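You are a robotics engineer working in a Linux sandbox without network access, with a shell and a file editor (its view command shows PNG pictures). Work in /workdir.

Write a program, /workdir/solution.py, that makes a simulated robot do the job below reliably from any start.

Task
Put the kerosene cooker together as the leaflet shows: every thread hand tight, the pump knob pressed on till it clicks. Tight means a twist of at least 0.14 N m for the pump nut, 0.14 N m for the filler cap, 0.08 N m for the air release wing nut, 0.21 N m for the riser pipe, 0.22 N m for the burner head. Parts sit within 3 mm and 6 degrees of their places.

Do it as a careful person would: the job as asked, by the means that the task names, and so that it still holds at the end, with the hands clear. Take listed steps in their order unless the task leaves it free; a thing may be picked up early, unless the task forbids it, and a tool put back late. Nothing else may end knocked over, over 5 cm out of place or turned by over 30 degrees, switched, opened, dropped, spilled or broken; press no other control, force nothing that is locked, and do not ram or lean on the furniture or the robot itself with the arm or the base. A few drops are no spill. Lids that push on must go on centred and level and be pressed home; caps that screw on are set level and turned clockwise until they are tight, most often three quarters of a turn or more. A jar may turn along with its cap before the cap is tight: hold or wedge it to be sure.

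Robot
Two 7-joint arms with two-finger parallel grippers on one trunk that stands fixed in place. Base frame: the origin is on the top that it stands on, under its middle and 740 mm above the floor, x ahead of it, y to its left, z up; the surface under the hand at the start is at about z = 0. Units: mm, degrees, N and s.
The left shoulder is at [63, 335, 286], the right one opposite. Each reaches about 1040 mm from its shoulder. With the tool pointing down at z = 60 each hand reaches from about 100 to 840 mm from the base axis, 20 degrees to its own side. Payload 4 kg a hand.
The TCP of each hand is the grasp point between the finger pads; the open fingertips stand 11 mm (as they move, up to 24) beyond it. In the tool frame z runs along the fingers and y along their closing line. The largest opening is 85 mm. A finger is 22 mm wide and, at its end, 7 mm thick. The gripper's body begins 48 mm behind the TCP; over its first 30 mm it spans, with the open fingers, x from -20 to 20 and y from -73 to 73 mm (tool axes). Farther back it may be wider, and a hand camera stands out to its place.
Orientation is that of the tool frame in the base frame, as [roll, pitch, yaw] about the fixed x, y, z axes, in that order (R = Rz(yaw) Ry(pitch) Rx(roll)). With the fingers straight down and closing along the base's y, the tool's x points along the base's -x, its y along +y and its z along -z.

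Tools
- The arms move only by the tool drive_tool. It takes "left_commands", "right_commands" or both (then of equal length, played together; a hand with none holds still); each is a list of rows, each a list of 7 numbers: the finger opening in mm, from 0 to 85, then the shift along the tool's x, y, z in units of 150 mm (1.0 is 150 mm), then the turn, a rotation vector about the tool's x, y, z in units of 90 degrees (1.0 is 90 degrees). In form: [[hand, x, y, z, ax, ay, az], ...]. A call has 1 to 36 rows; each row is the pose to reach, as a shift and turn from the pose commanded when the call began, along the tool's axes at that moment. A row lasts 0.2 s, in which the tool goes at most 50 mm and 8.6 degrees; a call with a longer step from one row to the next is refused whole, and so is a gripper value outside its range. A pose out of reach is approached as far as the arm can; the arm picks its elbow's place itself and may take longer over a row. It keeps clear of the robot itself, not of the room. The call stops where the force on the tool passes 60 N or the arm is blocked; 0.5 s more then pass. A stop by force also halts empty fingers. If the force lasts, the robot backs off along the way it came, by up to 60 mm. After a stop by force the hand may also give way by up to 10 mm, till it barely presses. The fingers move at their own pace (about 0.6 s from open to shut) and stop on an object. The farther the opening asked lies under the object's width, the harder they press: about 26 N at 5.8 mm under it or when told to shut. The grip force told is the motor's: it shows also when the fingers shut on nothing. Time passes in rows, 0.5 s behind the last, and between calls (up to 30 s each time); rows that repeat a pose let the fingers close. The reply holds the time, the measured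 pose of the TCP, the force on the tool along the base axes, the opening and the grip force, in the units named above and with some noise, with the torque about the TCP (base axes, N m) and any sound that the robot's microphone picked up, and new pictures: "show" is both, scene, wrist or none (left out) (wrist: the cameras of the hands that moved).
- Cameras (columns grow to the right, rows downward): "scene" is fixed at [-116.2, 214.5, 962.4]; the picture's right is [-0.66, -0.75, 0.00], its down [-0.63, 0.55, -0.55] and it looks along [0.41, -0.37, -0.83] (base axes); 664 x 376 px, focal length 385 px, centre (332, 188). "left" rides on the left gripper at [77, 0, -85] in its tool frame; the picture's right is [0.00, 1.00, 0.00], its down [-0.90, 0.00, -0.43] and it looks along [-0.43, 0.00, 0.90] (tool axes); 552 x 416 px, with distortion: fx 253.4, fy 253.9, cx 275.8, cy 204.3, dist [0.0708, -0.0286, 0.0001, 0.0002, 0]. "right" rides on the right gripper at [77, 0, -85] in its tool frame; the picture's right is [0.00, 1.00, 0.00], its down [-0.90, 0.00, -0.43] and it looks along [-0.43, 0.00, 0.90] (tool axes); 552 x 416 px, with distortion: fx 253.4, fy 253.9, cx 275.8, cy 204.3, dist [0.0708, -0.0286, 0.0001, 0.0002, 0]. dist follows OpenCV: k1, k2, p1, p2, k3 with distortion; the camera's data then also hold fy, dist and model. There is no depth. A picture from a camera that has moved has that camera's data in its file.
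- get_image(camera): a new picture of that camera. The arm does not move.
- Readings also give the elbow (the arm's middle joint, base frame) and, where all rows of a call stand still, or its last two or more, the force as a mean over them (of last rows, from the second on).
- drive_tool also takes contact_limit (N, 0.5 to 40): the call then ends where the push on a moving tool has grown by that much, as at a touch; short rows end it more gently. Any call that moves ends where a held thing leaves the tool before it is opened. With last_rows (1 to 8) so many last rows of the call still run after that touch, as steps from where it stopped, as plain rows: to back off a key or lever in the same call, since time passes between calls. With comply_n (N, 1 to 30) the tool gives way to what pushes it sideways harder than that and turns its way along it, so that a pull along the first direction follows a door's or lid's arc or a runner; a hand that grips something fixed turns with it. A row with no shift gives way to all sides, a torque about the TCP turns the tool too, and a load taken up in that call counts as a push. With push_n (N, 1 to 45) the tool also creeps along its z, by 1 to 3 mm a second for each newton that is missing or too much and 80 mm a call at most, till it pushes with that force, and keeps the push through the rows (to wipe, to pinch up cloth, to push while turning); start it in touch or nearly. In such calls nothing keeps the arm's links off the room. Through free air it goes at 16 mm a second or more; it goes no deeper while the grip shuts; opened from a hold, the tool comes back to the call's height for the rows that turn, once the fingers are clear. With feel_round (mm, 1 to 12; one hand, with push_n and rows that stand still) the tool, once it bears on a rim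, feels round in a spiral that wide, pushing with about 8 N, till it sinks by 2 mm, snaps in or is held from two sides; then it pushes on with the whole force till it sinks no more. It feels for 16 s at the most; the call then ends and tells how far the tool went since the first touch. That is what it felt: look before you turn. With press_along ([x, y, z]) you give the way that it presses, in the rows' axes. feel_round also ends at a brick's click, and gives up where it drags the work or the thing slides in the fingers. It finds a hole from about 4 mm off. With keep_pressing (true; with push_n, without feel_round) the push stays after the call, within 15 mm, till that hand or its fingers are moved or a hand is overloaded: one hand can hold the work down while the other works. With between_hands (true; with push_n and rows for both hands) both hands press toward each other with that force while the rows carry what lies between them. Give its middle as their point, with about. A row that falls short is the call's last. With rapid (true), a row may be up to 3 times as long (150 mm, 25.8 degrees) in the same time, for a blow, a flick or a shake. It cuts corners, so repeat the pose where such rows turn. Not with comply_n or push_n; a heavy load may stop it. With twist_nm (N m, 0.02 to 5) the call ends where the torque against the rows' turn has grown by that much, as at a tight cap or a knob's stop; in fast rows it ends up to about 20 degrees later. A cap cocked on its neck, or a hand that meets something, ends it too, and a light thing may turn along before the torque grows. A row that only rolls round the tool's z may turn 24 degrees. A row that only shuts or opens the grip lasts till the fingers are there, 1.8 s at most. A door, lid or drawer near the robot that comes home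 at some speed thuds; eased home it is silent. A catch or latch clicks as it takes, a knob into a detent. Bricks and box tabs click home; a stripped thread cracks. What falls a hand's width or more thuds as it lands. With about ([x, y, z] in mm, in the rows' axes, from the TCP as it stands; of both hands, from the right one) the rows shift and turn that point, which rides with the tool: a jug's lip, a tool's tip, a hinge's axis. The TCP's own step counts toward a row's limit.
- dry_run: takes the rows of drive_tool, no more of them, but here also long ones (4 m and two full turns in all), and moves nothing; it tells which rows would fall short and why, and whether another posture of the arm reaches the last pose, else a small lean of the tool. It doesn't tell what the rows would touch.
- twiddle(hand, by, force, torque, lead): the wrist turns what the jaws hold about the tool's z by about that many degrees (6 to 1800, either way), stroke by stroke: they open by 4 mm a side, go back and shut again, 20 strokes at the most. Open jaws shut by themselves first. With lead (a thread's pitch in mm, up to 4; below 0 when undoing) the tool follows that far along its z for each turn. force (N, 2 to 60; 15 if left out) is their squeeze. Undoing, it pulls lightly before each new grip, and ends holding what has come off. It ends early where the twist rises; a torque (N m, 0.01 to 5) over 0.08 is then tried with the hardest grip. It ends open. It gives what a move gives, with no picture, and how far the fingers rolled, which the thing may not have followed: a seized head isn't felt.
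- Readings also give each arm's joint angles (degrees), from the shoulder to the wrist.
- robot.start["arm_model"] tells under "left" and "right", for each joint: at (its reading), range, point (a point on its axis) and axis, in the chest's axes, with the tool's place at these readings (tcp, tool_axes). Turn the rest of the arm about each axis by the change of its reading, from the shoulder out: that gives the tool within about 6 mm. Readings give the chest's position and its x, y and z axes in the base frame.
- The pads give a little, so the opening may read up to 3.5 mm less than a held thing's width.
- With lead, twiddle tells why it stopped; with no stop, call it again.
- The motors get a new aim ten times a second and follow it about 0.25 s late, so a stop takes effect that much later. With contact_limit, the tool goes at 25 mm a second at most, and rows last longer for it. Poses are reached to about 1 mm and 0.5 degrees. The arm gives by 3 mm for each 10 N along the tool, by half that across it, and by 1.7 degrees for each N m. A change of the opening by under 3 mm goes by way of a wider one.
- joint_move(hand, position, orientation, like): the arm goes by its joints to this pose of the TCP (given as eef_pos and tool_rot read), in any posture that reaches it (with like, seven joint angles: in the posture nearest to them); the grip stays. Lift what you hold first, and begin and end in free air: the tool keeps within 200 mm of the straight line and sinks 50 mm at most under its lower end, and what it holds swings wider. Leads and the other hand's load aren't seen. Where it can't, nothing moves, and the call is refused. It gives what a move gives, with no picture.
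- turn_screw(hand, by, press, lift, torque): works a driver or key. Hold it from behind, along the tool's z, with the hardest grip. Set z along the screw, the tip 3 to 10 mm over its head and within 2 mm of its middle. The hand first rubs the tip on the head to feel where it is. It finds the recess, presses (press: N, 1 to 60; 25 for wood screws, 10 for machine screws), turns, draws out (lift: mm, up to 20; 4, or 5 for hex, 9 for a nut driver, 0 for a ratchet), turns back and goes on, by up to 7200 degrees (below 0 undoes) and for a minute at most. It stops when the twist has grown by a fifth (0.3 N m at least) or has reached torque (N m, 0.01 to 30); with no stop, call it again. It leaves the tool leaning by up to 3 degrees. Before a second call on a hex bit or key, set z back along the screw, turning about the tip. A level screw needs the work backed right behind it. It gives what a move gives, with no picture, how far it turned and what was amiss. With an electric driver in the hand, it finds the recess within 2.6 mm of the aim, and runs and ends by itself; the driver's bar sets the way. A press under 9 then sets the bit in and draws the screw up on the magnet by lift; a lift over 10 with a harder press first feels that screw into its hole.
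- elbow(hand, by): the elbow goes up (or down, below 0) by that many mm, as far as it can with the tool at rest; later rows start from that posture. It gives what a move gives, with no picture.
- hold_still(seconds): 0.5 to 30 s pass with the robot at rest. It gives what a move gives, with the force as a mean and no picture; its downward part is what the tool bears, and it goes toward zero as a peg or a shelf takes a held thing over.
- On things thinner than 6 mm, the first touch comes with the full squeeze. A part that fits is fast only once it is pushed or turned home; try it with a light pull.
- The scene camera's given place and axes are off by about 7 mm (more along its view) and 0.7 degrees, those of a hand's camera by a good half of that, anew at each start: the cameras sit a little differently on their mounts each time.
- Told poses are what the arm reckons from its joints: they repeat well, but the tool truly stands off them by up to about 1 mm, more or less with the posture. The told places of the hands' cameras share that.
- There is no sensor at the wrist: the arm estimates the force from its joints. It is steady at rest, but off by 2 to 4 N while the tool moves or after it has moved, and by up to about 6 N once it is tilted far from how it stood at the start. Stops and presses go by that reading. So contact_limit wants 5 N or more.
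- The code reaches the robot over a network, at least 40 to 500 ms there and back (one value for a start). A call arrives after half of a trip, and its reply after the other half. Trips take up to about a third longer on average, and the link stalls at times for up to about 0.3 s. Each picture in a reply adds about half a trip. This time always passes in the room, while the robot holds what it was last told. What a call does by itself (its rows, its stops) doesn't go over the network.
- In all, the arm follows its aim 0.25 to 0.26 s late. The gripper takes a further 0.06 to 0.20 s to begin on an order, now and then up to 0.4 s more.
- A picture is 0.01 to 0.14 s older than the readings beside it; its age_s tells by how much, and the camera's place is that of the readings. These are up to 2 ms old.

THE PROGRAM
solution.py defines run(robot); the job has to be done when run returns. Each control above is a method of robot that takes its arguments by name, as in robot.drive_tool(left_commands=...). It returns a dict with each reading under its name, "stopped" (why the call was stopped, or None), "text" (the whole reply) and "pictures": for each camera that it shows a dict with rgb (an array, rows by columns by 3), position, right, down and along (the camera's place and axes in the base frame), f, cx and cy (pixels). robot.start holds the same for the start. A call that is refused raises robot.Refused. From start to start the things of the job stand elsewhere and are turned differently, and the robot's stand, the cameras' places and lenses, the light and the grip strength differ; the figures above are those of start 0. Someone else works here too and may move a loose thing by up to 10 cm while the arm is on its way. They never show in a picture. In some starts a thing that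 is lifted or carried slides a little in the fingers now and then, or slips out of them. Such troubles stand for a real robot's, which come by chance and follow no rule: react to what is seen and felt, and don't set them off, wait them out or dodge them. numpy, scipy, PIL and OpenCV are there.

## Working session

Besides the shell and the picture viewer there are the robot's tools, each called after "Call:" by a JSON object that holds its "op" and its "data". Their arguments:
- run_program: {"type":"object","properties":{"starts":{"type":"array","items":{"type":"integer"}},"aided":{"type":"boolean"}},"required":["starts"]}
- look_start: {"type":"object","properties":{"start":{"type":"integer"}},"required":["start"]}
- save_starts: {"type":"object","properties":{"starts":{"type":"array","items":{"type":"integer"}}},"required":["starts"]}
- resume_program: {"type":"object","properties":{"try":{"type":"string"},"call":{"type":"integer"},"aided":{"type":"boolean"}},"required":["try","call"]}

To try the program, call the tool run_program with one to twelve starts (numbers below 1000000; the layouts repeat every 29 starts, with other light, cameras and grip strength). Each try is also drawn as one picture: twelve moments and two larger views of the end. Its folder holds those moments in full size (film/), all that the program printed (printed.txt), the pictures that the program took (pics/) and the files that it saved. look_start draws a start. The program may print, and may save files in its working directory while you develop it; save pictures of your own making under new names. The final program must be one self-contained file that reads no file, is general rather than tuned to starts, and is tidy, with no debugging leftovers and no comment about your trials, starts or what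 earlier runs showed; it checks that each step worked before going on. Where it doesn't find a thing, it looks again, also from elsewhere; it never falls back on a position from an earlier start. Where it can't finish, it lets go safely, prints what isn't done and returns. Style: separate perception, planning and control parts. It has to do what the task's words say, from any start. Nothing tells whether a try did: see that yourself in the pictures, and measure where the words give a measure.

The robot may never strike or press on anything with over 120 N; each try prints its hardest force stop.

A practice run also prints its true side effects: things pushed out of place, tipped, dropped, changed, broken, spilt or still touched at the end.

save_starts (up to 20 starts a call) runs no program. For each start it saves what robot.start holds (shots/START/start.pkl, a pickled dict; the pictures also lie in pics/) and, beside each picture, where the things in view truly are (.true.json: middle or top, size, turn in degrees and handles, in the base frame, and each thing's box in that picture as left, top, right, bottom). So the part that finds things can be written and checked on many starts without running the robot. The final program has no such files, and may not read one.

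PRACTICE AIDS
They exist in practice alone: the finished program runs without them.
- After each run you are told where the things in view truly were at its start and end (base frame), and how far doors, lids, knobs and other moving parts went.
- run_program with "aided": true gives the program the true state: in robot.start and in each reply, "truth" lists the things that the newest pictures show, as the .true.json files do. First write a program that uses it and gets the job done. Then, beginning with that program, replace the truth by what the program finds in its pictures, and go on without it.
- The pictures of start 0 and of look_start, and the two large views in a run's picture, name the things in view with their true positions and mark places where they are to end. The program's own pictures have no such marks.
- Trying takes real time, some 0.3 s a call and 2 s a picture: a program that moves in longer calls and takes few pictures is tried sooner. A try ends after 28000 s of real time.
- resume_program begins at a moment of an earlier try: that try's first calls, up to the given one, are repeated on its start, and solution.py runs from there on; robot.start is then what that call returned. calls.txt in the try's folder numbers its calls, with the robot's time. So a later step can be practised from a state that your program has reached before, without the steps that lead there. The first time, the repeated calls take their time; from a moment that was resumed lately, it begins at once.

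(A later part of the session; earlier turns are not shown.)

```bash
cd /workdir; cat src/e_find.py
```

```text
# =============================================================================
# Perception: finding things
# =============================================================================

SURE, LIKELY, FAIR, DOUBTFUL, FAINT, MISSING = 0.52, 0.4, 0.33, 0.25, 0.19, 0.13     # grades of a thing's quality


def likeness(colours, colour):
    """How well colours fit one that glare may wash out or shade deepen, from 0 to 1."""
    tint = np.array(colour[:2])
    depth = np.clip(colours[..., :2] @ tint / (tint @ tint), 0.55, 1.35)
    off = np.linalg.norm(colours[..., :2] - depth[..., None] * tint, axis=-1) / (0.08 + 0.11 * np.linalg.norm(tint))
    return np.exp(-0.5 * off ** 2 - 0.5 * ((colours[..., 2] - colour[2]) / 0.65) ** 2)


def surroundings(colours, radius):
    """The median of the colours around each pixel."""
    return (cv2.medianBlur(np.uint8(np.clip(colours * 80 + 128, 0, 255)), 2 * radius + 1) - 127.5) / 80


class Chart:
    """Pictures laid out on the table around a point, as seen from above."""

    def __init__(self, views, middle, radius, step=3.0):
        self.views, self.step = views, step
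        count = len(span(radius, step))
        self.cells = (lattice(span(radius, step), span(radius, step), [0]) + [*middle[:2], 0]).reshape(count, count, 3)

    def layers(self, height):
        """For each view: the rows and columns that it covers, their colours, and which of them it shows well."""
        for view in self.views:
            steep = flat_distances(self.cells, view.eye) < 1.25 * (view.eye[2] - height)
            if steep.sum() > 100:
                window = ndimage.find_objects(steep.astype(int))[0]
                pixels = view.project(self.cells[window] + height * Z)
                yield window, sample(view.colour, pixels), steep[window] & view.shows(pixels)

    def blend(self, height, measure):
        """The mean of a measure over the views; low values count more, since what one view hides another shows."""
        total, weight = np.zeros((2, *self.cells.shape[:2]), np.float32)
        for window, colours, shown in self.layers(height):
            total[window] += shown * np.sqrt(measure(colours, shown))
            weight[window] += shown
        return (total / (weight + 0.15)) ** 2

    def oddness(self, colours, shown):
        """How much each cell differs from its surroundings."""
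        nearest_shown = ndimage.distance_transform_edt(~shown, return_indices=True)[1]
        filled = np.where(shown[..., None], colours, colours[tuple(nearest_shown)])
        return contrast(colours, surroundings(filled, int(42 / self.step)), (0.16, 0.16, 0.4))

    def peaks(self, score, apart, least):
        tops = np.argwhere((score == ndimage.maximum_filter(score, int(2 * apart / self.step))) & (score > least))
        return [(score[tuple(top)], self.cells[tuple(top)]) for top in tops]

    def outline_poses(self, kind, height, period):
        """The two poses in which a large thing's outline best parts its colour from other colours."""
        alike = self.blend(height, lambda colours, _: likeness(colours, kind.colour))
        half, found = int((kind.radius + 25) / self.step), []
        for spin in np.arange(0, period, 5):
            pose = turn(Z, spin)
            inside = np.zeros((2 * half + 1,) * 2, np.uint8)
            inside[tuple(np.round(carry(pose, kind.points)[:, :2] / self.step).astype(int).T + half)] = 1
            inside = cv2.morphologyEx(inside, cv2.MORPH_CLOSE, disc(2))
            rim = cv2.dilate(inside, disc(int(18 / self.step))) - inside
            stencil = np.float32(inside / inside.sum() - 0.7 * rim / rim.sum())
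            score = cv2.filter2D(alike, -1, stencil, borderType=cv2.BORDER_CONSTANT)
            found += [(value, shift(*cell) @ pose) for value, cell in self.peaks(score, 60, 0.5 * score.max() + 0.01)]
        poses = []
        for _, pose in sorted(found, key=lambda entry: -entry[0]):
            if all(flat_distance(carry(pose, kind.middle), carry(other, kind.middle)) > 60 for other in poses):
                poses.append(pose)
        return poses[:2]


def floor_under(points, scenery, kinds=(BOARD,)):
    """The height of the table, or of the flat things of some kinds, under each point."""
    floor = np.zeros(len(points))
    for thing in scenery:
        if thing.kind in kinds:
            footprints = carry(inverse(thing.pose), points) * [1, 1, 0] + Z
            floor[thing.kind.solids[0].distance(footprints) < 0] = thing.kind.height
    return floor


def settled(kind, pose, scenery):
    """The pose raised or lowered until the thing touches the table or the board."""
    points = carry(pose, kind.points)
    return shift(z=(floor_under(points, scenery) - points[:, 2]).max()) @ pose


def lies_flat(thing, scenery):
    """Whether a thing is so low that only fingertips that touch the ground can catch it."""
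    return (thing.points[:, 2] - floor_under(thing.points, scenery)).max() < 5


def blockers(view, kind, pose, scenery):
    """The bodies that may stand between a camera and a thing."""
    sight = beads([carry(pose, kind.middle), view.eye], 15)
    return [thing.body for thing in scenery if thing.kind not in (BOARD, STAND)
            and np.linalg.norm(sight - thing.middle, axis=1).min() < thing.kind.radius + kind.radius]


def best_views(views, kind, pose, scenery, count):
    """The views that show most of a thing, favouring near ones and different directions."""
    points, worth = carry(pose, kind.hull[::max(1, len(kind.hull) // 24)]), {}
    for view in views:
        seen = view.shows(view.project(points)) & (carry(inverse(view.pose), points)[:, 2] > 30)
        if seen.mean() > 0.4:
            seen &= ~hidden(points, view.eye, blockers(view, kind, pose, scenery))
            worth[view] = seen.mean() ** 2 / np.linalg.norm(view.eye - points.mean(0))
    chosen, middle = [], points.mean(0)
    while worth and len(chosen) < count:
        best = max(worth, key=worth.get)
        chosen.append(best)
        worth = {view: value * min(1.0, 0.6 + angle_between(view.eye - middle, best.eye - middle) / 60)
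                 for view, value in worth.items() if view is not best and value > 0.3 * worth[best]}
    return chosen


def joint_match(views, kind, pose, trials, scenery, spacing):
    """How well a thing's edges meet those in all the pictures, at each of some poses near the given one."""
    sums, counts = zip(*(edge_match(view, kind.solids, pose, trials, blockers(view, kind, pose, scenery), spacing)
                         for view in views))
    return sum(sums) / (sum(counts) + 10)


def slide_to_edges(views, kind, pose, reach, scenery):
    """The pose shifted along the table to where its edges fit best, and how well they do."""
    pixel = max(np.linalg.norm(view.eye - pose[:3, 3]) / view.focal[0] for view in views)
    step = max(1.5 * pixel, reach / 14)
    trials = shifted(pose, lattice(span(reach, step), span(reach, step), [0]))
    match = joint_match(views, kind, pose, trials, scenery, max(3.0, kind.radius / pixel / 8))
    if kind.polished:
        match += 0.5 * np.mean([sheen_match(view, kind, pose, trials) for view in views], axis=0)
    return trials[np.argmax(match)], match.max()


def best_slide(views, kind, poses, reach, scenery):
    """Of some poses, each shifted along the table, the one that fits best."""
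    return max((slide_to_edges(views, kind, pose, reach, scenery) for pose in poses), key=lambda trial: trial[1])[0]


def colour_match(views, kind, pose, scenery):
    """The share of a thing's visible surface that has its colour."""
    every = max(1, len(kind.skin[0]) // 250)
    points, normals = carry(pose, kind.skin[0][::every]), kind.skin[1][::every] @ pose[:3, :3].T
    total = weight = 0.0
    for view in views:
        facing, pixels = (unit(view.eye - points) * normals).sum(1), view.project(points)
        rgb = sample(view.rgb, pixels)
        seen = (facing > 0.3) & view.shows(pixels) & (rgb.min(1) < 235)
        bodies = [(kind.solids, pose), *blockers(view, kind, pose, scenery)]
        seen[seen] = ~hidden((points + 0.3 * normals)[seen], view.eye, bodies)
        glaring = rgb[seen].max(1) > 245
        total += facing[seen] @ np.maximum(likeness(sample(view.colour, pixels[seen]), kind.colour), 0.35 * glaring)
        weight += facing[seen].sum()
    return (total + 1) / (weight + 4)


def refine(views, kind, pose, scenery, slack, sigmas=(2.5, 1.5, 1.0, 0.8), pivot=None):
    """Fit a thing's pose to the pictures; `slack` gives its freedom along and about the base's axes."""
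    centre = shift(*carry(pose, kind.middle if pivot is None else pivot))
    front = {view: blockers(view, kind, pose, scenery) for view in views}

    def moved(values):
        return centre @ nudge(values) @ inverse(centre) @ pose

    fit = fit_edges(lambda values: [(view, kind.solids, moved(values), front[view]) for view in views],
                    np.zeros(6), slack, sigmas)
    return moved(fit.values), fit


def appraise(views, kind, pose, scenery, slack, piece=None, **options):
    """The thing at its fitted pose; its quality joins its edges, its colour and whether it could lie there."""
    pose, fit = refine(views, kind, pose, scenery, slack, **options)
    if kind.polished:
        sheen = np.mean([sheen_match(view, kind, pose, pose[None])[0] for view in views])
        colour = np.clip(0.2 + 1.35 * sheen, 0.2, 1.15)
    else:
        colour = min(1.0, 0.35 + 0.65 * colour_match(views, piece or kind, pose, scenery) / (piece or kind).plain)
    hull = carry(pose, kind.hull)
    is_sunk = kind in SMALL_PARTS and np.mean(floor_under(hull, scenery) > hull[:, 2] + 5) > 0.1
    quality = colour * fit.support * fit.count / (fit.count + 15) * (0.75 if is_sunk else 1)
    return Thing(kind, pose, quality, fit.count)


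def board_edge(kind, spot, scenery):
    """The share of the ground around a part that is board, and the direction in which that lies."""
    reach = np.linalg.norm(kind.hull[kind.hull[:, 2] < 1, :2], axis=1).max() + 8
    ring = np.array([bearing(side) for side in range(0, 360, 6)])
    raised = floor_under(spot + reach * ring, scenery) > 0
    return raised.mean(), unit(ring[raised].sum(0))


def level_poses(kind, spot, scenery):
    """The ways in which a part may stand at a spot, upright or upside down."""
    share, _ = board_edge(kind, spot, scenery)
    floors = [0.0] * bool(share < 1) + [BOARD.height] * bool(share > 0)
    if kind is WASHER and share > 0:
        floors.append(BOARD.height + STAND.height)
    spins = np.arange(0, kind.period, 20) if kind.period else [0]
    return [shift(*spot[:2], floor + kind.middle[2]) @ turn(Z, spin) @ turn(X, tilt) @ shift(*-kind.middle)
            for tilt in kind.rests if tilt in (0, 180) for spin in spins for floor in floors]


def odd_poses(kind, spot, scenery):
    """The ways in which a part may lie on its side at a spot, or lean on the board's edge."""
    ways = [turn(Z, spin) @ turn(X, tilt) for tilt in kind.rests if tilt not in (0, 180)
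            for spin in np.linspace(0, 360, int(1.1 * kind.radius), endpoint=False)]
    share, uphill = board_edge(kind, spot, scenery)
    if 0 < share < 0.65:
        ways += [turn(np.cross(uphill, Z), tilt) for tilt in (11, 18, 26)]
    return [settled(kind, shift(*spot[:2]) @ axes @ shift(*-kind.middle), scenery) for axes in ways]


def identify(views, kind, spot, scenery, level):
    """The best account of a small part near a spot, standing level or not; None if there is none."""
    views = best_views(views, kind, settled(kind, shift(*spot[:2]), scenery), scenery, 4)
    poses = (level_poses if level else odd_poses)(kind, spot * [1, 1, 0], scenery) if views else []
    reach = 14 + kind.radius * (0.45 if level else 0.1)
    trials = sorted((slide_to_edges(views, kind, pose, reach, scenery) for pose in poses), key=lambda trial: -trial[1])
    slack = [3, 3, 0.3, 0.01, 0.01, 12] if level else [3, 3, 1.5, 6, 6, 12]
    return likeliest(appraise(views, kind, pose, scenery, slack)
                     for pose, match in trials[:3] if match > max(0.1, 0.75 * trials[0][1]))


def credible(thing):
    """Whether the pictures show a thing well enough; thin rods show few edges."""
    return thing.quality > (DOUBTFUL if thing.kind in RODS else FAIR)


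def likeliest(things):
    return max(filter(None, things), key=lambda thing: thing.evidence, default=None)


def find_large(views, chart, kind, scenery, known=()):
    """The likeliest pose of a large thing that stands level on the table, or None; it may still be at a known one."""
    height, spins = {TANK: (55, span(180, 6)), BOARD: (8, span(6, 2)), RACK: (38, span(6, 2)),
                     PAN_SUPPORT: (4, span(45, 5))}[kind]
    things = []
    for pose in (*known, *chart.outline_poses(kind, height, 90 if kind is TANK else kind.period)):
        seen = best_views(views, kind, pose, scenery, 5)
        if seen:
            pose = best_slide(seen[:3], kind, [pose @ turn(Z, spin) for spin in spins], 18, scenery)
            things.append(appraise(seen, kind, pose, scenery, [4, 4, 0.01, 0.01, 0.01, 3], sigmas=(3, 2, 1.5, 1, 0.8)))
    return max(things, key=lambda thing: thing.quality, default=None)


def in_rack(thing, scenery):
    """Whether a rod stands in a hole of the rod holder."""
    return any(cdist([thing.pose[:3, 3]], carry(rack.pose, RACK_HOLES)).min() < 10
               for rack in scenery if rack.kind is RACK)


def free_holes(scenery):
    """The feet of the holes of the rod holder in which nothing is known to stand."""
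    return [foot for rack in scenery if rack.kind is RACK for foot in carry(rack.pose, RACK_HOLES)
            if all(flat_distance(thing.pose[:3, 3], foot) > 20 for thing in scenery if thing.kind in RODS)]


def standing_rod(views, kind, foot, scenery):
    """The account of a rod that stands in a hole, or None."""
    pose = shift(*foot)
    views = best_views(views, kind, pose, scenery, 4)
    if not views:
        return None
    leans = np.array([pose @ turn([*lean, 0]) for lean in lattice(span(5, 0.5), span(5, 0.5))])
    match = joint_match(views, kind, pose, leans, scenery, 4)
    best = np.argmax(match * (1 - 0.03 * np.array([tilt_of(lean) for lean in leans])))
    return appraise(views, kind, leans[best], scenery, [1.5, 1.5, 0.3, 1, 1, 0.01], pivot=(0, 0, 0))


def find_rods(views, rack, scenery, earlier):
    """What stands in each hole of the rod holder.

    Where the pictures don't show that, it is what stood there earlier, or else perhaps a leg."""
    rods, unmoved = [], any(thing.kind is RACK and flat_distance(thing.middle, rack.middle) < 8 for thing in earlier)
    for foot in carry(rack.pose, RACK_HOLES):
        accounts = [standing_rod(views, kind, foot, scenery) for kind in RODS]
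        rod = all(accounts) and likeliest(accounts)
        if rod and rod.quality > DOUBTFUL:
            rods.append(rod)
        elif not rod or rod.quality > MISSING or rod.edges < 60:
            remembered = [old for old in earlier if old.kind in RODS and flat_distance(old.middle, foot) < 20]
            rods += remembered if unmoved else [Thing(LEG, shift(*foot), 0.0)]
    return rods


class RodSighting:
    """Where in space the views agree on something slender that isn't known yet, and on its having a rod's colour."""

    def __init__(self, views, kind, scenery):
        self.length, self.maps = kind.height, {}
        seen = [thing for thing in scenery if thing.quality > 0]
        self.known = cKDTree(np.concatenate([thing.points for thing in seen]))
        self.others = cKDTree(np.concatenate([thing.points for thing in seen if thing.kind not in (BOARD, RACK)]))
        for view in views:
            slender = contrast(view.colour, surroundings(view.colour, 12), (0.12, 0.12, 0.25)) * (view.open > 0)
            coloured = blur(slender * likeness(view.colour, RODS[kind].colour), 2.5)
            self.maps[view] = np.float32(np.dstack([slender, coloured]))

    def agreement(self, points):
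        total, weight = np.zeros((*points.shape[:-1], 2)), np.zeros(points.shape[:-1])
        for view, image in self.maps.items():
            steep = flat_distances(points, view.eye) < 1.5 * (view.eye[2] - points[..., 2])
            pixels = view.project(points[steep])
            total[steep] += np.sqrt(sample(image, pixels))
            weight[steep] += view.shows(pixels)
        return (total / (weight[..., None] + 0.7)) ** 2

    def is_new(self, points):
        return self.others.query(points, distance_upper_bound=7)[0] > 7

    def seeds(self, middle, radius, count):
        """Separate points on lines of sight to the colour, each where the other views bear it out best."""
        found = []
        for view, image in self.maps.items():
            coloured = np.ascontiguousarray(image[..., 1])
            tops = np.argwhere((coloured == cv2.dilate(coloured, disc(3))) & (coloured > 0.15))
            tops = tops[np.argsort(-coloured[tuple(tops.T)])[:200], ::-1]
            heights = np.arange(5, min(0.7 * self.length, view.eye[2] - 30), 2)
            rays = np.stack([view.on_plane(tops, height) for height in heights], 1)
            found.append(rays[np.arange(len(rays)), self.agreement(rays)[..., 1].argmax(1)])
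        points = np.concatenate(found)
        scores = self.agreement(points)[:, 1] * self.is_new(points) * (flat_distances(points, middle) < radius)
        for _ in range(count):
            if scores.max(initial=0) > 0.05:
                seed = points[np.argmax(scores)]
                scores[np.linalg.norm(points - seed, axis=1) < 0.2 * self.length] = 0
                yield seed

    def line_through(self, seed, slopes):
        """The middle and direction of the likeliest rod through a point; both its halves must rest on something."""
        slope, spin = np.radians(lattice(slopes, np.arange(0, 360, 3))).T
        ways = np.c_[np.cos(slope) * np.cos(spin), np.cos(slope) * np.sin(spin), np.sin(slope)]
        points = seed + span(self.length, self.length / 12)[:, None] * ways[:, None]
        scores = np.where(points[..., 2] < 0, -1, self.agreement(points).sum(-1) * self.is_new(points))
        gaps = np.minimum(self.known.query(points, distance_upper_bound=12)[0], points[..., 2])
        rests = ndimage.minimum_filter1d(gaps, 5, axis=1) < 12
        scores = ndimage.uniform_filter1d(scores, 13, axis=1, mode="constant")
        scores *= np.roll(rests, 4, axis=1) & np.roll(rests, -4, axis=1)
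        best = np.unravel_index(np.argmax(scores), scores.shape)
        return points[best], ways[best[0]]


def rod_poses(kind, sighting, seed, scenery):
    """The ways in which a rod may stand, lie or lean so that it passes through a point."""
    def along(centre, way, tilt):
        return shift(*centre) @ turn(Z, heading(way)) @ turn(Y, tilt) @ shift(*-kind.middle)

    foot = seed * [1, 1, 0] + floor_under(seed[None], scenery, (BOARD, RACK)) * Z
    centre, way = sighting.line_through(foot + 5 * Z, [0])
    poses = [shift(*foot), *(settled(kind, along(centre, end, kind.rests[0]), scenery) for end in (way, -way))]
    if kind is LEG:
        centre, way = sighting.line_through(seed, np.arange(3, 72, 3))
        poses += [along(centre, end, angle_between(end, Z)) for end in (way, -way)]
    return poses


def fit_rod(views, kind, pose, scenery):
    """The account of a rod near a pose, outside the rod holder."""
    if tilt_of(pose) < 10:
        pose = slide_to_edges(views, kind, pose, 10, scenery)[0]
        return appraise(views, kind, pose, scenery, [3, 3, 0.3, 0.3, 0.3, 0.01], RODS[kind], pivot=(0, 0, 0))
    free = 0.3 if abs(tilt_of(pose) - kind.rests[0]) < 1 else 3
    middle = shift(*carry(pose, kind.middle))
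    turned = [middle @ turn(Z, spin) @ inverse(middle) @ pose for spin in span(6, 3)]
    pose = best_slide(views, kind, turned, 10, scenery)
    trials = shifted(pose, np.outer(span(0.15 * kind.height, 1), pose[:3, 2]))
    pose = trials[np.argmax(joint_match(views, kind, pose, trials, scenery, 1.5))]
    return appraise(views, kind, pose, scenery, [3, 3, free, free, free, 3], RODS[kind], sigmas=(4, 2.5, 1.5, 1, 0.8))


def find_stray_rod(views, kind, middle, radius, scenery):
    """The likeliest pose of a rod within a radius of a point, other than the known ones; or None."""
    sighting, things = RodSighting(views, kind, scenery), []
    for seed in sighting.seeds(middle, radius, 12):
        for pose in rod_poses(kind, sighting, seed, scenery):
            seen = best_views(views, kind, pose, scenery, 4)
            things += [fit_rod(seen, kind, pose, scenery)] if seen else []
    return likeliest(thing for thing in things if sighting.is_new(thing.middle) and thing.points[:, 2].min() > -6)


def find_small(views, chart, kinds, scenery, is_open, mirages):
    """Match small parts to the places where something of their colour stands out from the table or the board.

    A match counts for less far from the parts board, and where a mirage of its kind was seen before."""
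    def plausibility(kind, spot):
        astray = min((flat_distance(spot, thing.middle) for thing in scenery if thing.kind is BOARD), default=0)
        doubts = sum(mirage.kind is kind and flat_distance(mirage.middle, spot) < 35 for mirage in mirages)
        return 0.7 ** (doubts + np.clip((astray - 400) / 250, 0, 1))

    def account(kind, spot, level):
        thing = identify(views, kind, spot, scenery, level)
        if thing:
            thing.quality *= plausibility(kind, thing.middle)
        return thing

    def blurred(height, measure, size):
        return blur(chart.blend(height, measure), size / chart.step)

    odd, untried = {height: blurred(height, chart.oddness, 7) for height in (10, 24)}, {}
    for kind in kinds:
        alike = {height: blurred(height, lambda colours, _: likeness(colours, kind.colour), 5) for height in odd}
        peaks = chart.peaks(np.maximum(*(odd[height] * alike[height] for height in odd)), 20, 0.03)
        peaks.sort(key=lambda peak: -peak[0] * plausibility(kind, peak[1]) ** 2)
        spots = [cell for _, cell in peaks if is_open(cell)]
        untried[kind] = {True: spots, False: spots}
    found, offers = [], []
    for level, count, least in ((True, 7, SURE), (False, 5, SURE), (True, 20, LIKELY), (False, 8, DOUBTFUL)):
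        for kind in kinds:
            if all(thing.kind is not kind for thing in found):
                free = [spot for spot in untried[kind][level]
                        if all(flat_distance(spot, thing.middle) > 0.6 * thing.kind.radius + 8 for thing in found)]
                offers += [account(kind, spot, level) for spot in free[:count]]
                untried[kind][level] = free[count:]
        for offer in sorted(filter(None, offers), key=lambda thing: -thing.quality):
            if offer.quality > least and not any(offer.kind is thing.kind or overlap(offer, thing) for thing in found):
                found.append(offer)
    return found


def overlap(a, b):
    """Whether two small things are too near each other for both to be real."""
    return flat_distance(a.middle, b.middle) < 0.5 * (a.kind.radius + b.kind.radius)


def stand_under(thing, scenery):
    """The little stand that a washer lies on, if it does and that isn't known yet."""
    is_raised = thing.kind is WASHER and BOARD.height + 4 < thing.pose[2, 3] < 2 * BOARD.height + 4
    if not is_raised or any(other.kind is STAND and overlap(other, thing) for other in scenery):
        return []
    return [Thing(STAND, pose_of((*thing.middle[:2], BOARD.height), board.pose[:3, :3]))
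            for board in scenery if board.kind is BOARD]


def find_again(views, thing, scenery):
    """The account that near views give of a part at the place where it is thought to be, or None."""
    kind, pose = thing.kind, thing.pose
    if kind in RODS and in_rack(thing, scenery):
        return standing_rod(views, kind, pose[:3, 3], scenery)
    if kind in RODS:
        same = fit_rod(views, kind, pose, scenery)
        if same.quality >= SURE or len(views) == 1:
            return same
        return likeliest([same, find_stray_rod(views, kind, thing.middle, kind.radius + 20, scenery)])
    slack = [3, 3, 0.3, 0.01, 0.01, 5] if thing.is_level or kind is PAN_SUPPORT else [3, 3, 1.5, 4, 4, 5]
    same, rival = appraise(views, kind, slide_to_edges(views, kind, pose, 10, scenery)[0], scenery, slack), None
    if kind in SMALL_PARTS:
        rival = identify(views, kind, thing.middle, scenery, True)
        on_edge = 0 < board_edge(kind, thing.middle, scenery)[0] < 1
        if on_edge or not thing.is_level or likeliest([same, rival]).quality < SURE + 0.1:
            rival = likeliest([rival, identify(views, kind, thing.middle, scenery, False)])
    trust = 1 + 0.7 * np.clip(thing.quality - LIKELY, 0, 0.35)
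    return rival if rival and rival.evidence > trust * same.evidence else same


def follow_up(view, thing, scenery):
    """The part as a new near view shows it, with the earlier ones unless it was moved since; None if it is gone."""
    views = (*thing.views[-3:], view)
    seen = find_again(views, thing, scenery)
    if seen and thing.views:
        latest = appraise([view], thing.kind, seen.pose, scenery, [0.5, 0.5, 0.3, 0.01, 0.01, 0.01]).quality
        alone = find_again([view], thing, scenery) if latest < LIKELY else None
        if latest < MISSING or alone and alone.quality > max(LIKELY, 1.8 * latest):
            seen, views = alone, (view,)
    unmoved = bool(seen) and np.linalg.norm(seen.middle - thing.middle) < 4
    least = min(LIKELY - 0.05 - 0.1 * thing.quality, 0.8 * thing.quality if thing.views else 1) if unmoved else LIKELY
    if not seen or seen.quality < least:
        return None
    return Thing(seen.kind, seen.pose, max(seen.quality, unmoved * thing.quality), seen.edges, views)


def find_in_hand(view, kind, held, scenery):
    """The account of a part between the pads, in the tool's frame: as it was, slid downward, or turned.

    Where the fingers hide nearly all of it, these can't be told apart, and it is taken to be as it was."""
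    def appraised(trials, slack):
        pose = trials[np.argmax(edge_match(view, kind.solids, view.tool @ held, view.tool @ trials, (), 3)[0])]
        fit = fit_edges(lambda v: [(view, kind.solids, view.tool @ nudge(v) @ pose, front)],
                        np.zeros(6), slack, (2, 1.2, 0.8, 0.8), swell=0.3)
        return Thing(kind, nudge(fit.values) @ pose, fit.support, fit.count)

    front, down = blockers(view, kind, view.tool @ held, scenery), unit(-view.tool[2, :3] * [1, 0, 1])
    lean, pitch = 0.15 if kind.radius > 38 else 0.01, min(2.5, 100 / kind.radius)
    steady = appraised(held[None], [0.3, 0.3, 0.3, lean, lean, lean])
    if steady.edges < 30:
        return steady
    slides = shifted(held, np.outer(np.arange(0 if kind in RODS else -3, 16, 0.5), down))
    slid = appraised(slides, [0.2, 0.3, 0.8, lean, lean, lean])
    pivots = lattice(span(6, 1), np.arange(-8, 17), span(8 * pitch, pitch))
    turns = np.array([shift(x, 0, z) @ turn(Y, angle) @ held for x, z, angle in pivots])
    turned = appraised(turns, [1, 0.3, 1, lean, 1, lean])
    chance = 1 / math.sqrt(steady.edges + 1)
    handicaps = {steady: 0.02 if kind is LEG else 0,
                 slid: 0 if kind is LEG else 0.5 * chance,
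                 turned: 0.2 if kind in RODS else 1.2 * chance}
    return max(handicaps, key=lambda thing: thing.quality - handicaps[thing])


def find_cooker(view, tank, parts, others):
    """The account of the tank, near its last pose; `parts` are on it, each as (kind, pose on the tank)."""
    def moved(start, values):
        return start @ shift(*values[:3]) @ turn(Z, values[3])

    def appraised(start):
        def scene(values):
            bodies = [(kind.solids, moved(start, values) @ place) for kind, place in [(TANK, np.eye(4)), *parts]]
            return [(view, *body, others + bodies[:k] + bodies[k + 1:]) for k, body in enumerate(bodies)]

        fit = fit_edges(scene, np.zeros(4), [2, 2, 0.2, 1.5], spacing=3.5)
        return Thing(TANK, moved(start, fit.values), fit.support, fit.count)

    tank = shift(z=-tank[2, 3]) @ tank
    found = appraised(tank)
    for reach, turns in ((14, span(12, 2)), (110, span(45, 5))):
        if found.quality < LIKELY:
            spots = lattice(span(reach - 14, 28), span(reach - 14, 28), [0])
            trials = [shift(*spot) @ tank @ turn(Z, spin) for spot in spots for spin in turns]
            found = max(found, appraised(best_slide([view], TANK, trials, 14, [])), key=lambda thing: thing.quality)
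    return found


def find_on_cooker(views, kind, seat, scenery):
    """The account of a part that should be on its seat, where it may stand too high or be turned."""
    turned = [seat @ turn(Z, spin) for spin in (span(90, 10) if kind.period == 180 else [0])]
    lifts = lattice([0], [0], np.arange(17.0))
    matches = np.array([joint_match(views, kind, pose, shifted(pose, lifts), scenery, 3) for pose in turned])
    spin, lift = np.unravel_index(np.argmax(matches), matches.shape)
    home, high = (appraise(views, kind, pose, scenery, [0.7, 0.7, 1, 1, 1, 4], pivot=(0, 0, 0))
                  for pose in (turned[np.argmax(matches[:, :2].max(1))], shift(z=lift) @ turned[spin]))
    return high if high.quality > 1.15 * home.quality + 0.03 else home
```

```bash
cd /workdir; cat src/m_bench.py src/j_survey.py
```

```text
# =============================================================================
# Control: getting about, and keeping track of where things are
# =============================================================================


class Bench:
    """Both arms in their room."""

    AHEAD = np.array([400.0, 0.0, 0.0])     # where the search for the work begins

    def __init__(self, robot):
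        self.arms = [Arm(robot, side) for side in ("left", "right")]
        self.room = Room([arm.linkage.foot for arm in self.arms])
        self.cameras, self.tank = [], None
        self.fitted = {}    # the parts on the cooker, each with its pose on the tank
        self.mirages = []   # accounts of parts that a near look didn't bear out
        self.doubts = []    # accounts that it neither bore out nor refuted

    def arm_of(self, linkage):
        return next(arm for arm in self.arms if arm.linkage is linkage)

    def partner(self, arm):
        return next(other for other in self.arms if other is not arm)

    def route(self, arm, goal):
        return plan_route(self.room, arm.linkage, arm.posture, goal, arm.opening, arm.cargo, self.partner(arm).outline)

    def park(self, arm, goals):
        """Bring an arm to the first of some postures to which it has a safe way."""
        for goal in goals[:6]:
            route = self.route(arm, goal)
            if not route.blocked and route.trespass < 10:
                return arm.follow(route)

    def make_way(self, arm, busy):
        """Move an arm aside if that brings it clearly farther from some points."""
        def crowding(joints):
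            return np.sum(np.maximum(0, 1 - cdist(skeleton(arm.linkage, joints)[0][14:], busy).min(1) / 330) ** 2)

        arm.lift_elbow()
        wanted = 0.7 * crowding(arm.joints) - 0.1
        goals = [goal for goal in parkings(self.room, arm.linkage, self.partner(arm).linkage)
                 if crowding(goal.joints) < wanted]
        goals.sort(key=lambda goal: crowding(goal.joints) + abs(goal.joints[0] - arm.joints[0]) / 300)
        self.park(arm, goals)

    def travel(self, arm, pose, daring=True):
        """Bring a tool to a pose, with the other arm out of the way; only a daring move may graze unseen space."""
        goal, partner = posture(arm.linkage, pose), self.partner(arm)
        if goal is None:
            raise Setback(f"the {arm.side} arm can't reach the place")
        arm.lift_elbow()
        way = np.linspace(arm.joints, goal.joints, 5)
        self.make_way(partner, np.concatenate([skeleton(arm.linkage, joints)[0][14:] for joints in way]))
        route = self.route(arm, goal)
        if route.blocked and daring:
            self.park(partner, parkings(self.room, partner.linkage, arm.linkage))
            route = self.route(arm, goal)
        if route.blocked or route.trespass > 10 and not daring:
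            raise Setback(f"the {arm.side} arm has no free way")
        arm.follow(route)

    def look(self, arm):
        view = arm.look().mask_fingers()
        self.room.carve(view)
        self.room.refresh()
        return view

    def view_from(self, arm, pose):
        """A picture from a pose, or None if the hand can't get there safely."""
        goal = posture(arm.linkage, pose)
        if goal is None or not is_free(self.room, arm.linkage, goal, self.partner(arm).linkage):
            return None
        try:
            self.travel(arm, pose, daring=False)
            if arm.opening < 85:
                arm.grip(85)
            return self.look(arm)
        except Setback:
            return None

    def explore(self, coverage, middle, radius, count, thorough=False):
        """Take up to so many pictures of the table around a point, each from where it adds most."""
        views = []
        for _ in range(count):
            for linkage, pose in coverage.ranked(middle, radius, thorough):
                view = self.view_from(self.arm_of(linkage), pose)
                if view:
                    coverage.add(view, linkage)
                    views.append(view)
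                    break
            else:
                break
        return views

    def first_views(self, arm):
        """Look around on the spot, and learn from the pictures how the camera sits and how it sees the table."""
        roll, views = turn(Z, -60 * np.sign(arm.joints[6] * arm.linkage.signs[6])), []
        for opening in (85, 45, 12):
            arm.drive(straight_line(arm.aim, arm.aim @ roll, 1) if views else [], opening)
            views.append(arm.look())
        calibrate_on_pads(views)
        arm.lens.learn_table([view.mask_fingers() for view in views])
        for view in views:
            self.room.carve(view)
        self.room.refresh()
        self.cameras.append((arm.linkage, views[0]))
        return views

    def views_around(self, point, height, arms=None):
        """Pictures of a point from up to three sides, each taken only when it is asked for."""
        def effort(arm):
            return abs(flat_distance(arm.linkage.foot, point) - 450) + 0.4 * flat_distance(arm.aim[:3, 3], point)

        sides = []
        for arm, rise in itertools.product(arms or sorted(self.arms, key=effort), (0, 90)):
            out = (point - arm.linkage.foot) * [1, 1, 0]
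            stand = arm.linkage.foot + unit(out) * np.clip(np.linalg.norm(out), 260, 640) + (height + rise) * Z
            rolls = sorted((-120, 0, 120), key=lambda roll: abs(roll + arm.joints[6] * arm.linkage.signs[6]))
            for side in heading(out) + np.array(rolls) if flat_distance(stand, point) < 130 else ():
                is_new = all(abs(wrapped(side - other)) > 65 for other in sides)
                view = is_new and self.view_from(arm, hand_down(stand, side))
                if view:
                    sides.append(side)
                    yield view

    def tank_views(self, arm):
        """Look at the tank from all around, and correct the camera's mount by it."""
        views = list(self.views_around(self.tank.middle, 175, [arm]))
        if len(views) > 1:
            self.tank.pose = calibrate_on_tank(views, self.tank.pose, self.room.apart_from(self.tank))
        return views

    def survey(self):
        """Find the tank and everything that belongs to it."""
        views = [view for arm in self.arms for view in self.first_views(arm)]
        coverage = Coverage(self.room, self.cameras, views)
        for radius in (450, 600, 800):
            views += self.explore(coverage, self.AHEAD, radius, 5)
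            self.tank = find_large(views, Chart(views, self.AHEAD, radius + 150, 5.0), TANK, [])
            if self.tank and self.tank.quality > LIKELY:
                break
        else:
            raise Impasse("the tank is nowhere to be seen")
        self.room.add(self.tank)
        views += self.explore(coverage, self.tank.middle, 600, 12)
        self.list_large(views, (BOARD, RACK, PAN_SUPPORT), self.tank.middle, 750)
        for arm in self.arms:
            views += self.tank_views(arm)
        self.list_large(views, (BOARD, RACK, PAN_SUPPORT), self.tank.middle, 750)
        self.list_small(views, SMALL_PARTS, self.tank.middle, 630)
        for thing in sorted(self.loose(*SMALL_PARTS), key=lambda thing: -thing.quality):
            self.settle(views, thing.kind, self.tank.middle, 630)

    def loose(self, *kinds):
        return [thing for thing in self.room.things if thing.kind in kinds and thing not in self.fitted]

    def list_large(self, views, kinds, middle, radius):
        """Find some large things anew around a point, and the rods with their holder."""
        chart = Chart(views, middle, radius, 5.0)
        for kind in kinds:
            rods = [rod for rod in self.loose(*RODS) if kind is RACK and in_rack(rod, self.room.things)]
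            stale = self.loose(kind) + rods
            scenery = [thing for thing in self.room.things if thing not in stale]
            found = find_large(views, chart, kind, scenery, [thing.pose for thing in self.loose(kind)])
            least = np.clip(0.8 * max((thing.quality for thing in stale), default=0), DOUBTFUL, LIKELY)
            if found and found.quality > least:
                self.room.remove(*stale)
                self.room.add(found, *(find_rods(views, found, scenery + [found], stale) if kind is RACK else ()))

    def list_small(self, views, kinds, middle, radius):
        """Find some small parts anew around a point."""
        self.room.remove(*self.loose(*kinds))
        chart = Chart(views, middle, radius)
        for thing in find_small(views, chart, kinds, self.room.things, self.room.open_ground(), self.mirages):
            self.room.add(thing, *stand_under(thing, self.room.things))

    def likeliest_loose(self, kind):
        return max(self.loose(kind), key=lambda thing: thing.quality, default=None)

    def replace(self, thing, seen):
        """Put a new account of a part in the place of the old; without one, the old was a mirage."""
        self.room.remove(thing)
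        if seen:
            self.room.add(seen, *stand_under(seen, self.room.things))
        else:
            self.mirages.append(thing)
        return seen

    def scrutinise(self, thing, least=FAIR):
        """Look at a doubtful part from near by; tell it if it proves real."""
        views, seen = (), thing
        for view in self.views_around(thing.middle, max(130, thing.points[:, 2].max() + 50)):
            views += (view,)
            seen = find_again(views, thing, self.room.apart_from(thing))
            if seen.quality > SURE and seen.is_level or len(views) > 1 and not 0.2 < seen.quality < SURE:
                break
        seen = Thing(seen.kind, seen.pose, seen.quality, seen.edges, views)
        if least - 0.07 < seen.quality <= least:
            self.doubts.append(seen)
        return self.replace(thing, seen if seen.quality > least else None)

    def settle(self, views, kind, middle, radius):
        """The small part listed from some pictures; if a near look refutes it, the next best takes its place."""
        for _ in range(3):
            thing = self.likeliest_loose(kind)
            if not thing or thing.quality > SURE and thing.is_level or self.scrutinise(thing):
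                return self.likeliest_loose(kind)
            self.list_small(views, [kind], middle, radius)
        return None

    def recognise(self, views, kind, middle, radius):
        """The part of a kind that pictures around a point show, or None."""
        if kind in SMALL_PARTS:
            self.list_small(views, [kind], middle, radius)
            return self.settle(views, kind, middle, radius)
        self.list_large(views, [RACK if kind in RODS else kind], middle, radius + RACK.radius)
        stray = kind in RODS and find_stray_rod(views, kind, middle, radius + kind.radius, self.room.things)
        if stray and credible(stray) and not in_rack(stray, self.room.things):
            self.room.add(stray)
            stray = self.scrutinise(stray, SURE - 0.05)
            if stray:
                return stray
        found = self.likeliest_loose(kind)
        is_near = found and flat_distance(found.middle, middle) < radius + kind.radius
        return found if is_near and credible(found) else None

    def search(self, kind, spot=None):
        """Look for a part around the spot where it was lost, if there is one, and then all over the table.

        Only where all that shows nothing does a doubtful sighting count."""
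        coverage, views = Coverage(self.room, self.cameras, []), []
        stages = [(self.tank.middle, 650, 12), (self.tank.middle, 800, 8)]
        if spot is not None:
            views += itertools.islice(self.views_around(spot, 210), 2)
            stages = [(spot, 150, 0), (spot, 330, 5), *stages]
        for middle, radius, count in stages:
            views += self.explore(coverage, middle, radius, count, thorough=True)
            found = views and self.recognise(views, kind, middle, radius)
            if found:
                return found
        found = likeliest(thing for thing in self.doubts if thing.kind is kind)
        if not found:
            raise Impasse(f"the {kind.name} is nowhere to be seen")
        self.doubts.remove(found)
        self.room.add(found)
        return found

    def confirm(self, arm, thing):
        """The part as it shows from a hand that is closing in on it."""
        seen = self.replace(thing, follow_up(self.look(arm), thing, self.room.apart_from(thing)))
        if not seen:
            raise Setback("it isn't where it was seen", thing.middle)
        return seen

    def count_as_fitted(self, thing):
        self.fitted[thing] = inverse(self.tank.pose) @ thing.pose
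        self.room.remove(thing)
        self.room.add(thing)

    def sight_cooker(self, view, in_front):
        """Bring the pose of the tank and of all that is on it up to date."""
        parts = [(thing.kind, place) for thing, place in self.fitted.items()]
        found = find_cooker(view, self.tank.pose, parts, in_front)
        if found.quality < DOUBTFUL:
            raise Setback("the cooker can't be made out")
        self.tank.pose = found.pose
        for thing, place in self.fitted.items():
            thing.pose = found.pose @ place
        self.room.refresh()


# =============================================================================
# Planning: viewpoints and grips
# =============================================================================


class Coverage:
    """Chooses where to take the next picture of the table from."""

    def __init__(self, room, cameras, views):
        """`cameras` pairs the linkage of each arm with any view that it took with open fingers."""
        self.room, self.picked = room, np.flatnonzero((np.indices(room.SHAPE) % 3 == 0).all(0))
        self.points = np.c_[room.cells[self.picked], np.zeros(len(self.picked))]
        self.counts = sum((self.covered(view) for view in views), np.zeros(len(self.picked)))
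        self.stands, self.last_used = [], None
        for linkage, view in cameras:
            trial = copy.copy(view)
            for out, side, roll in itertools.product((290, 380, 470, 560), span(110, 14), (0, -80, 80, -150, 150)):
                trial.tool = hand_down(linkage.foot + out * bearing(side) + (CRUISE - 20) * Z, side + roll)
                if linkage.solve(trial.tool) is not None:
                    self.stands.append((linkage, trial.tool, self.covered(trial)))

    def covered(self, view):
        steep = flat_distances(self.points, view.eye) < 0.95 * view.eye[2]
        return steep & view.shows(view.project(self.points))

    def add(self, view, linkage):
        self.counts, self.last_used = self.counts + self.covered(view), linkage
        self.stands = [stand for stand in self.stands if np.abs(stand[1] - view.tool).max() > 1.5 or
                       angle_between(stand[1][:3, 0], view.tool[:3, 0]) > 5]

    def ranked(self, middle, radius, thorough):
        """The stands that add enough to what is known around a point, the best first, each as (linkage, pose).

        Bare table needs to be seen only once, unless the search is thorough."""
        inland = self.room.inland[self.picked]
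        cluttered = ndimage.maximum_filter(self.room.ceiling.reshape(self.room.SHAPE), 3).ravel()[self.picked] > 0
        again = (thorough | cluttered) * (inland > 0) * (self.counts < 4) * 2 / (1 + self.counts)
        worth = (flat_distances(self.points, middle) < radius) * np.where(self.counts == 0, inland > -120, again)
        gains = [worth @ covered * (1.5 if linkage is self.last_used else 1) for linkage, _, covered in self.stands]
        return [self.stands[k][:2] for k in np.argsort(gains)[::-1] if gains[k] > 20]
```

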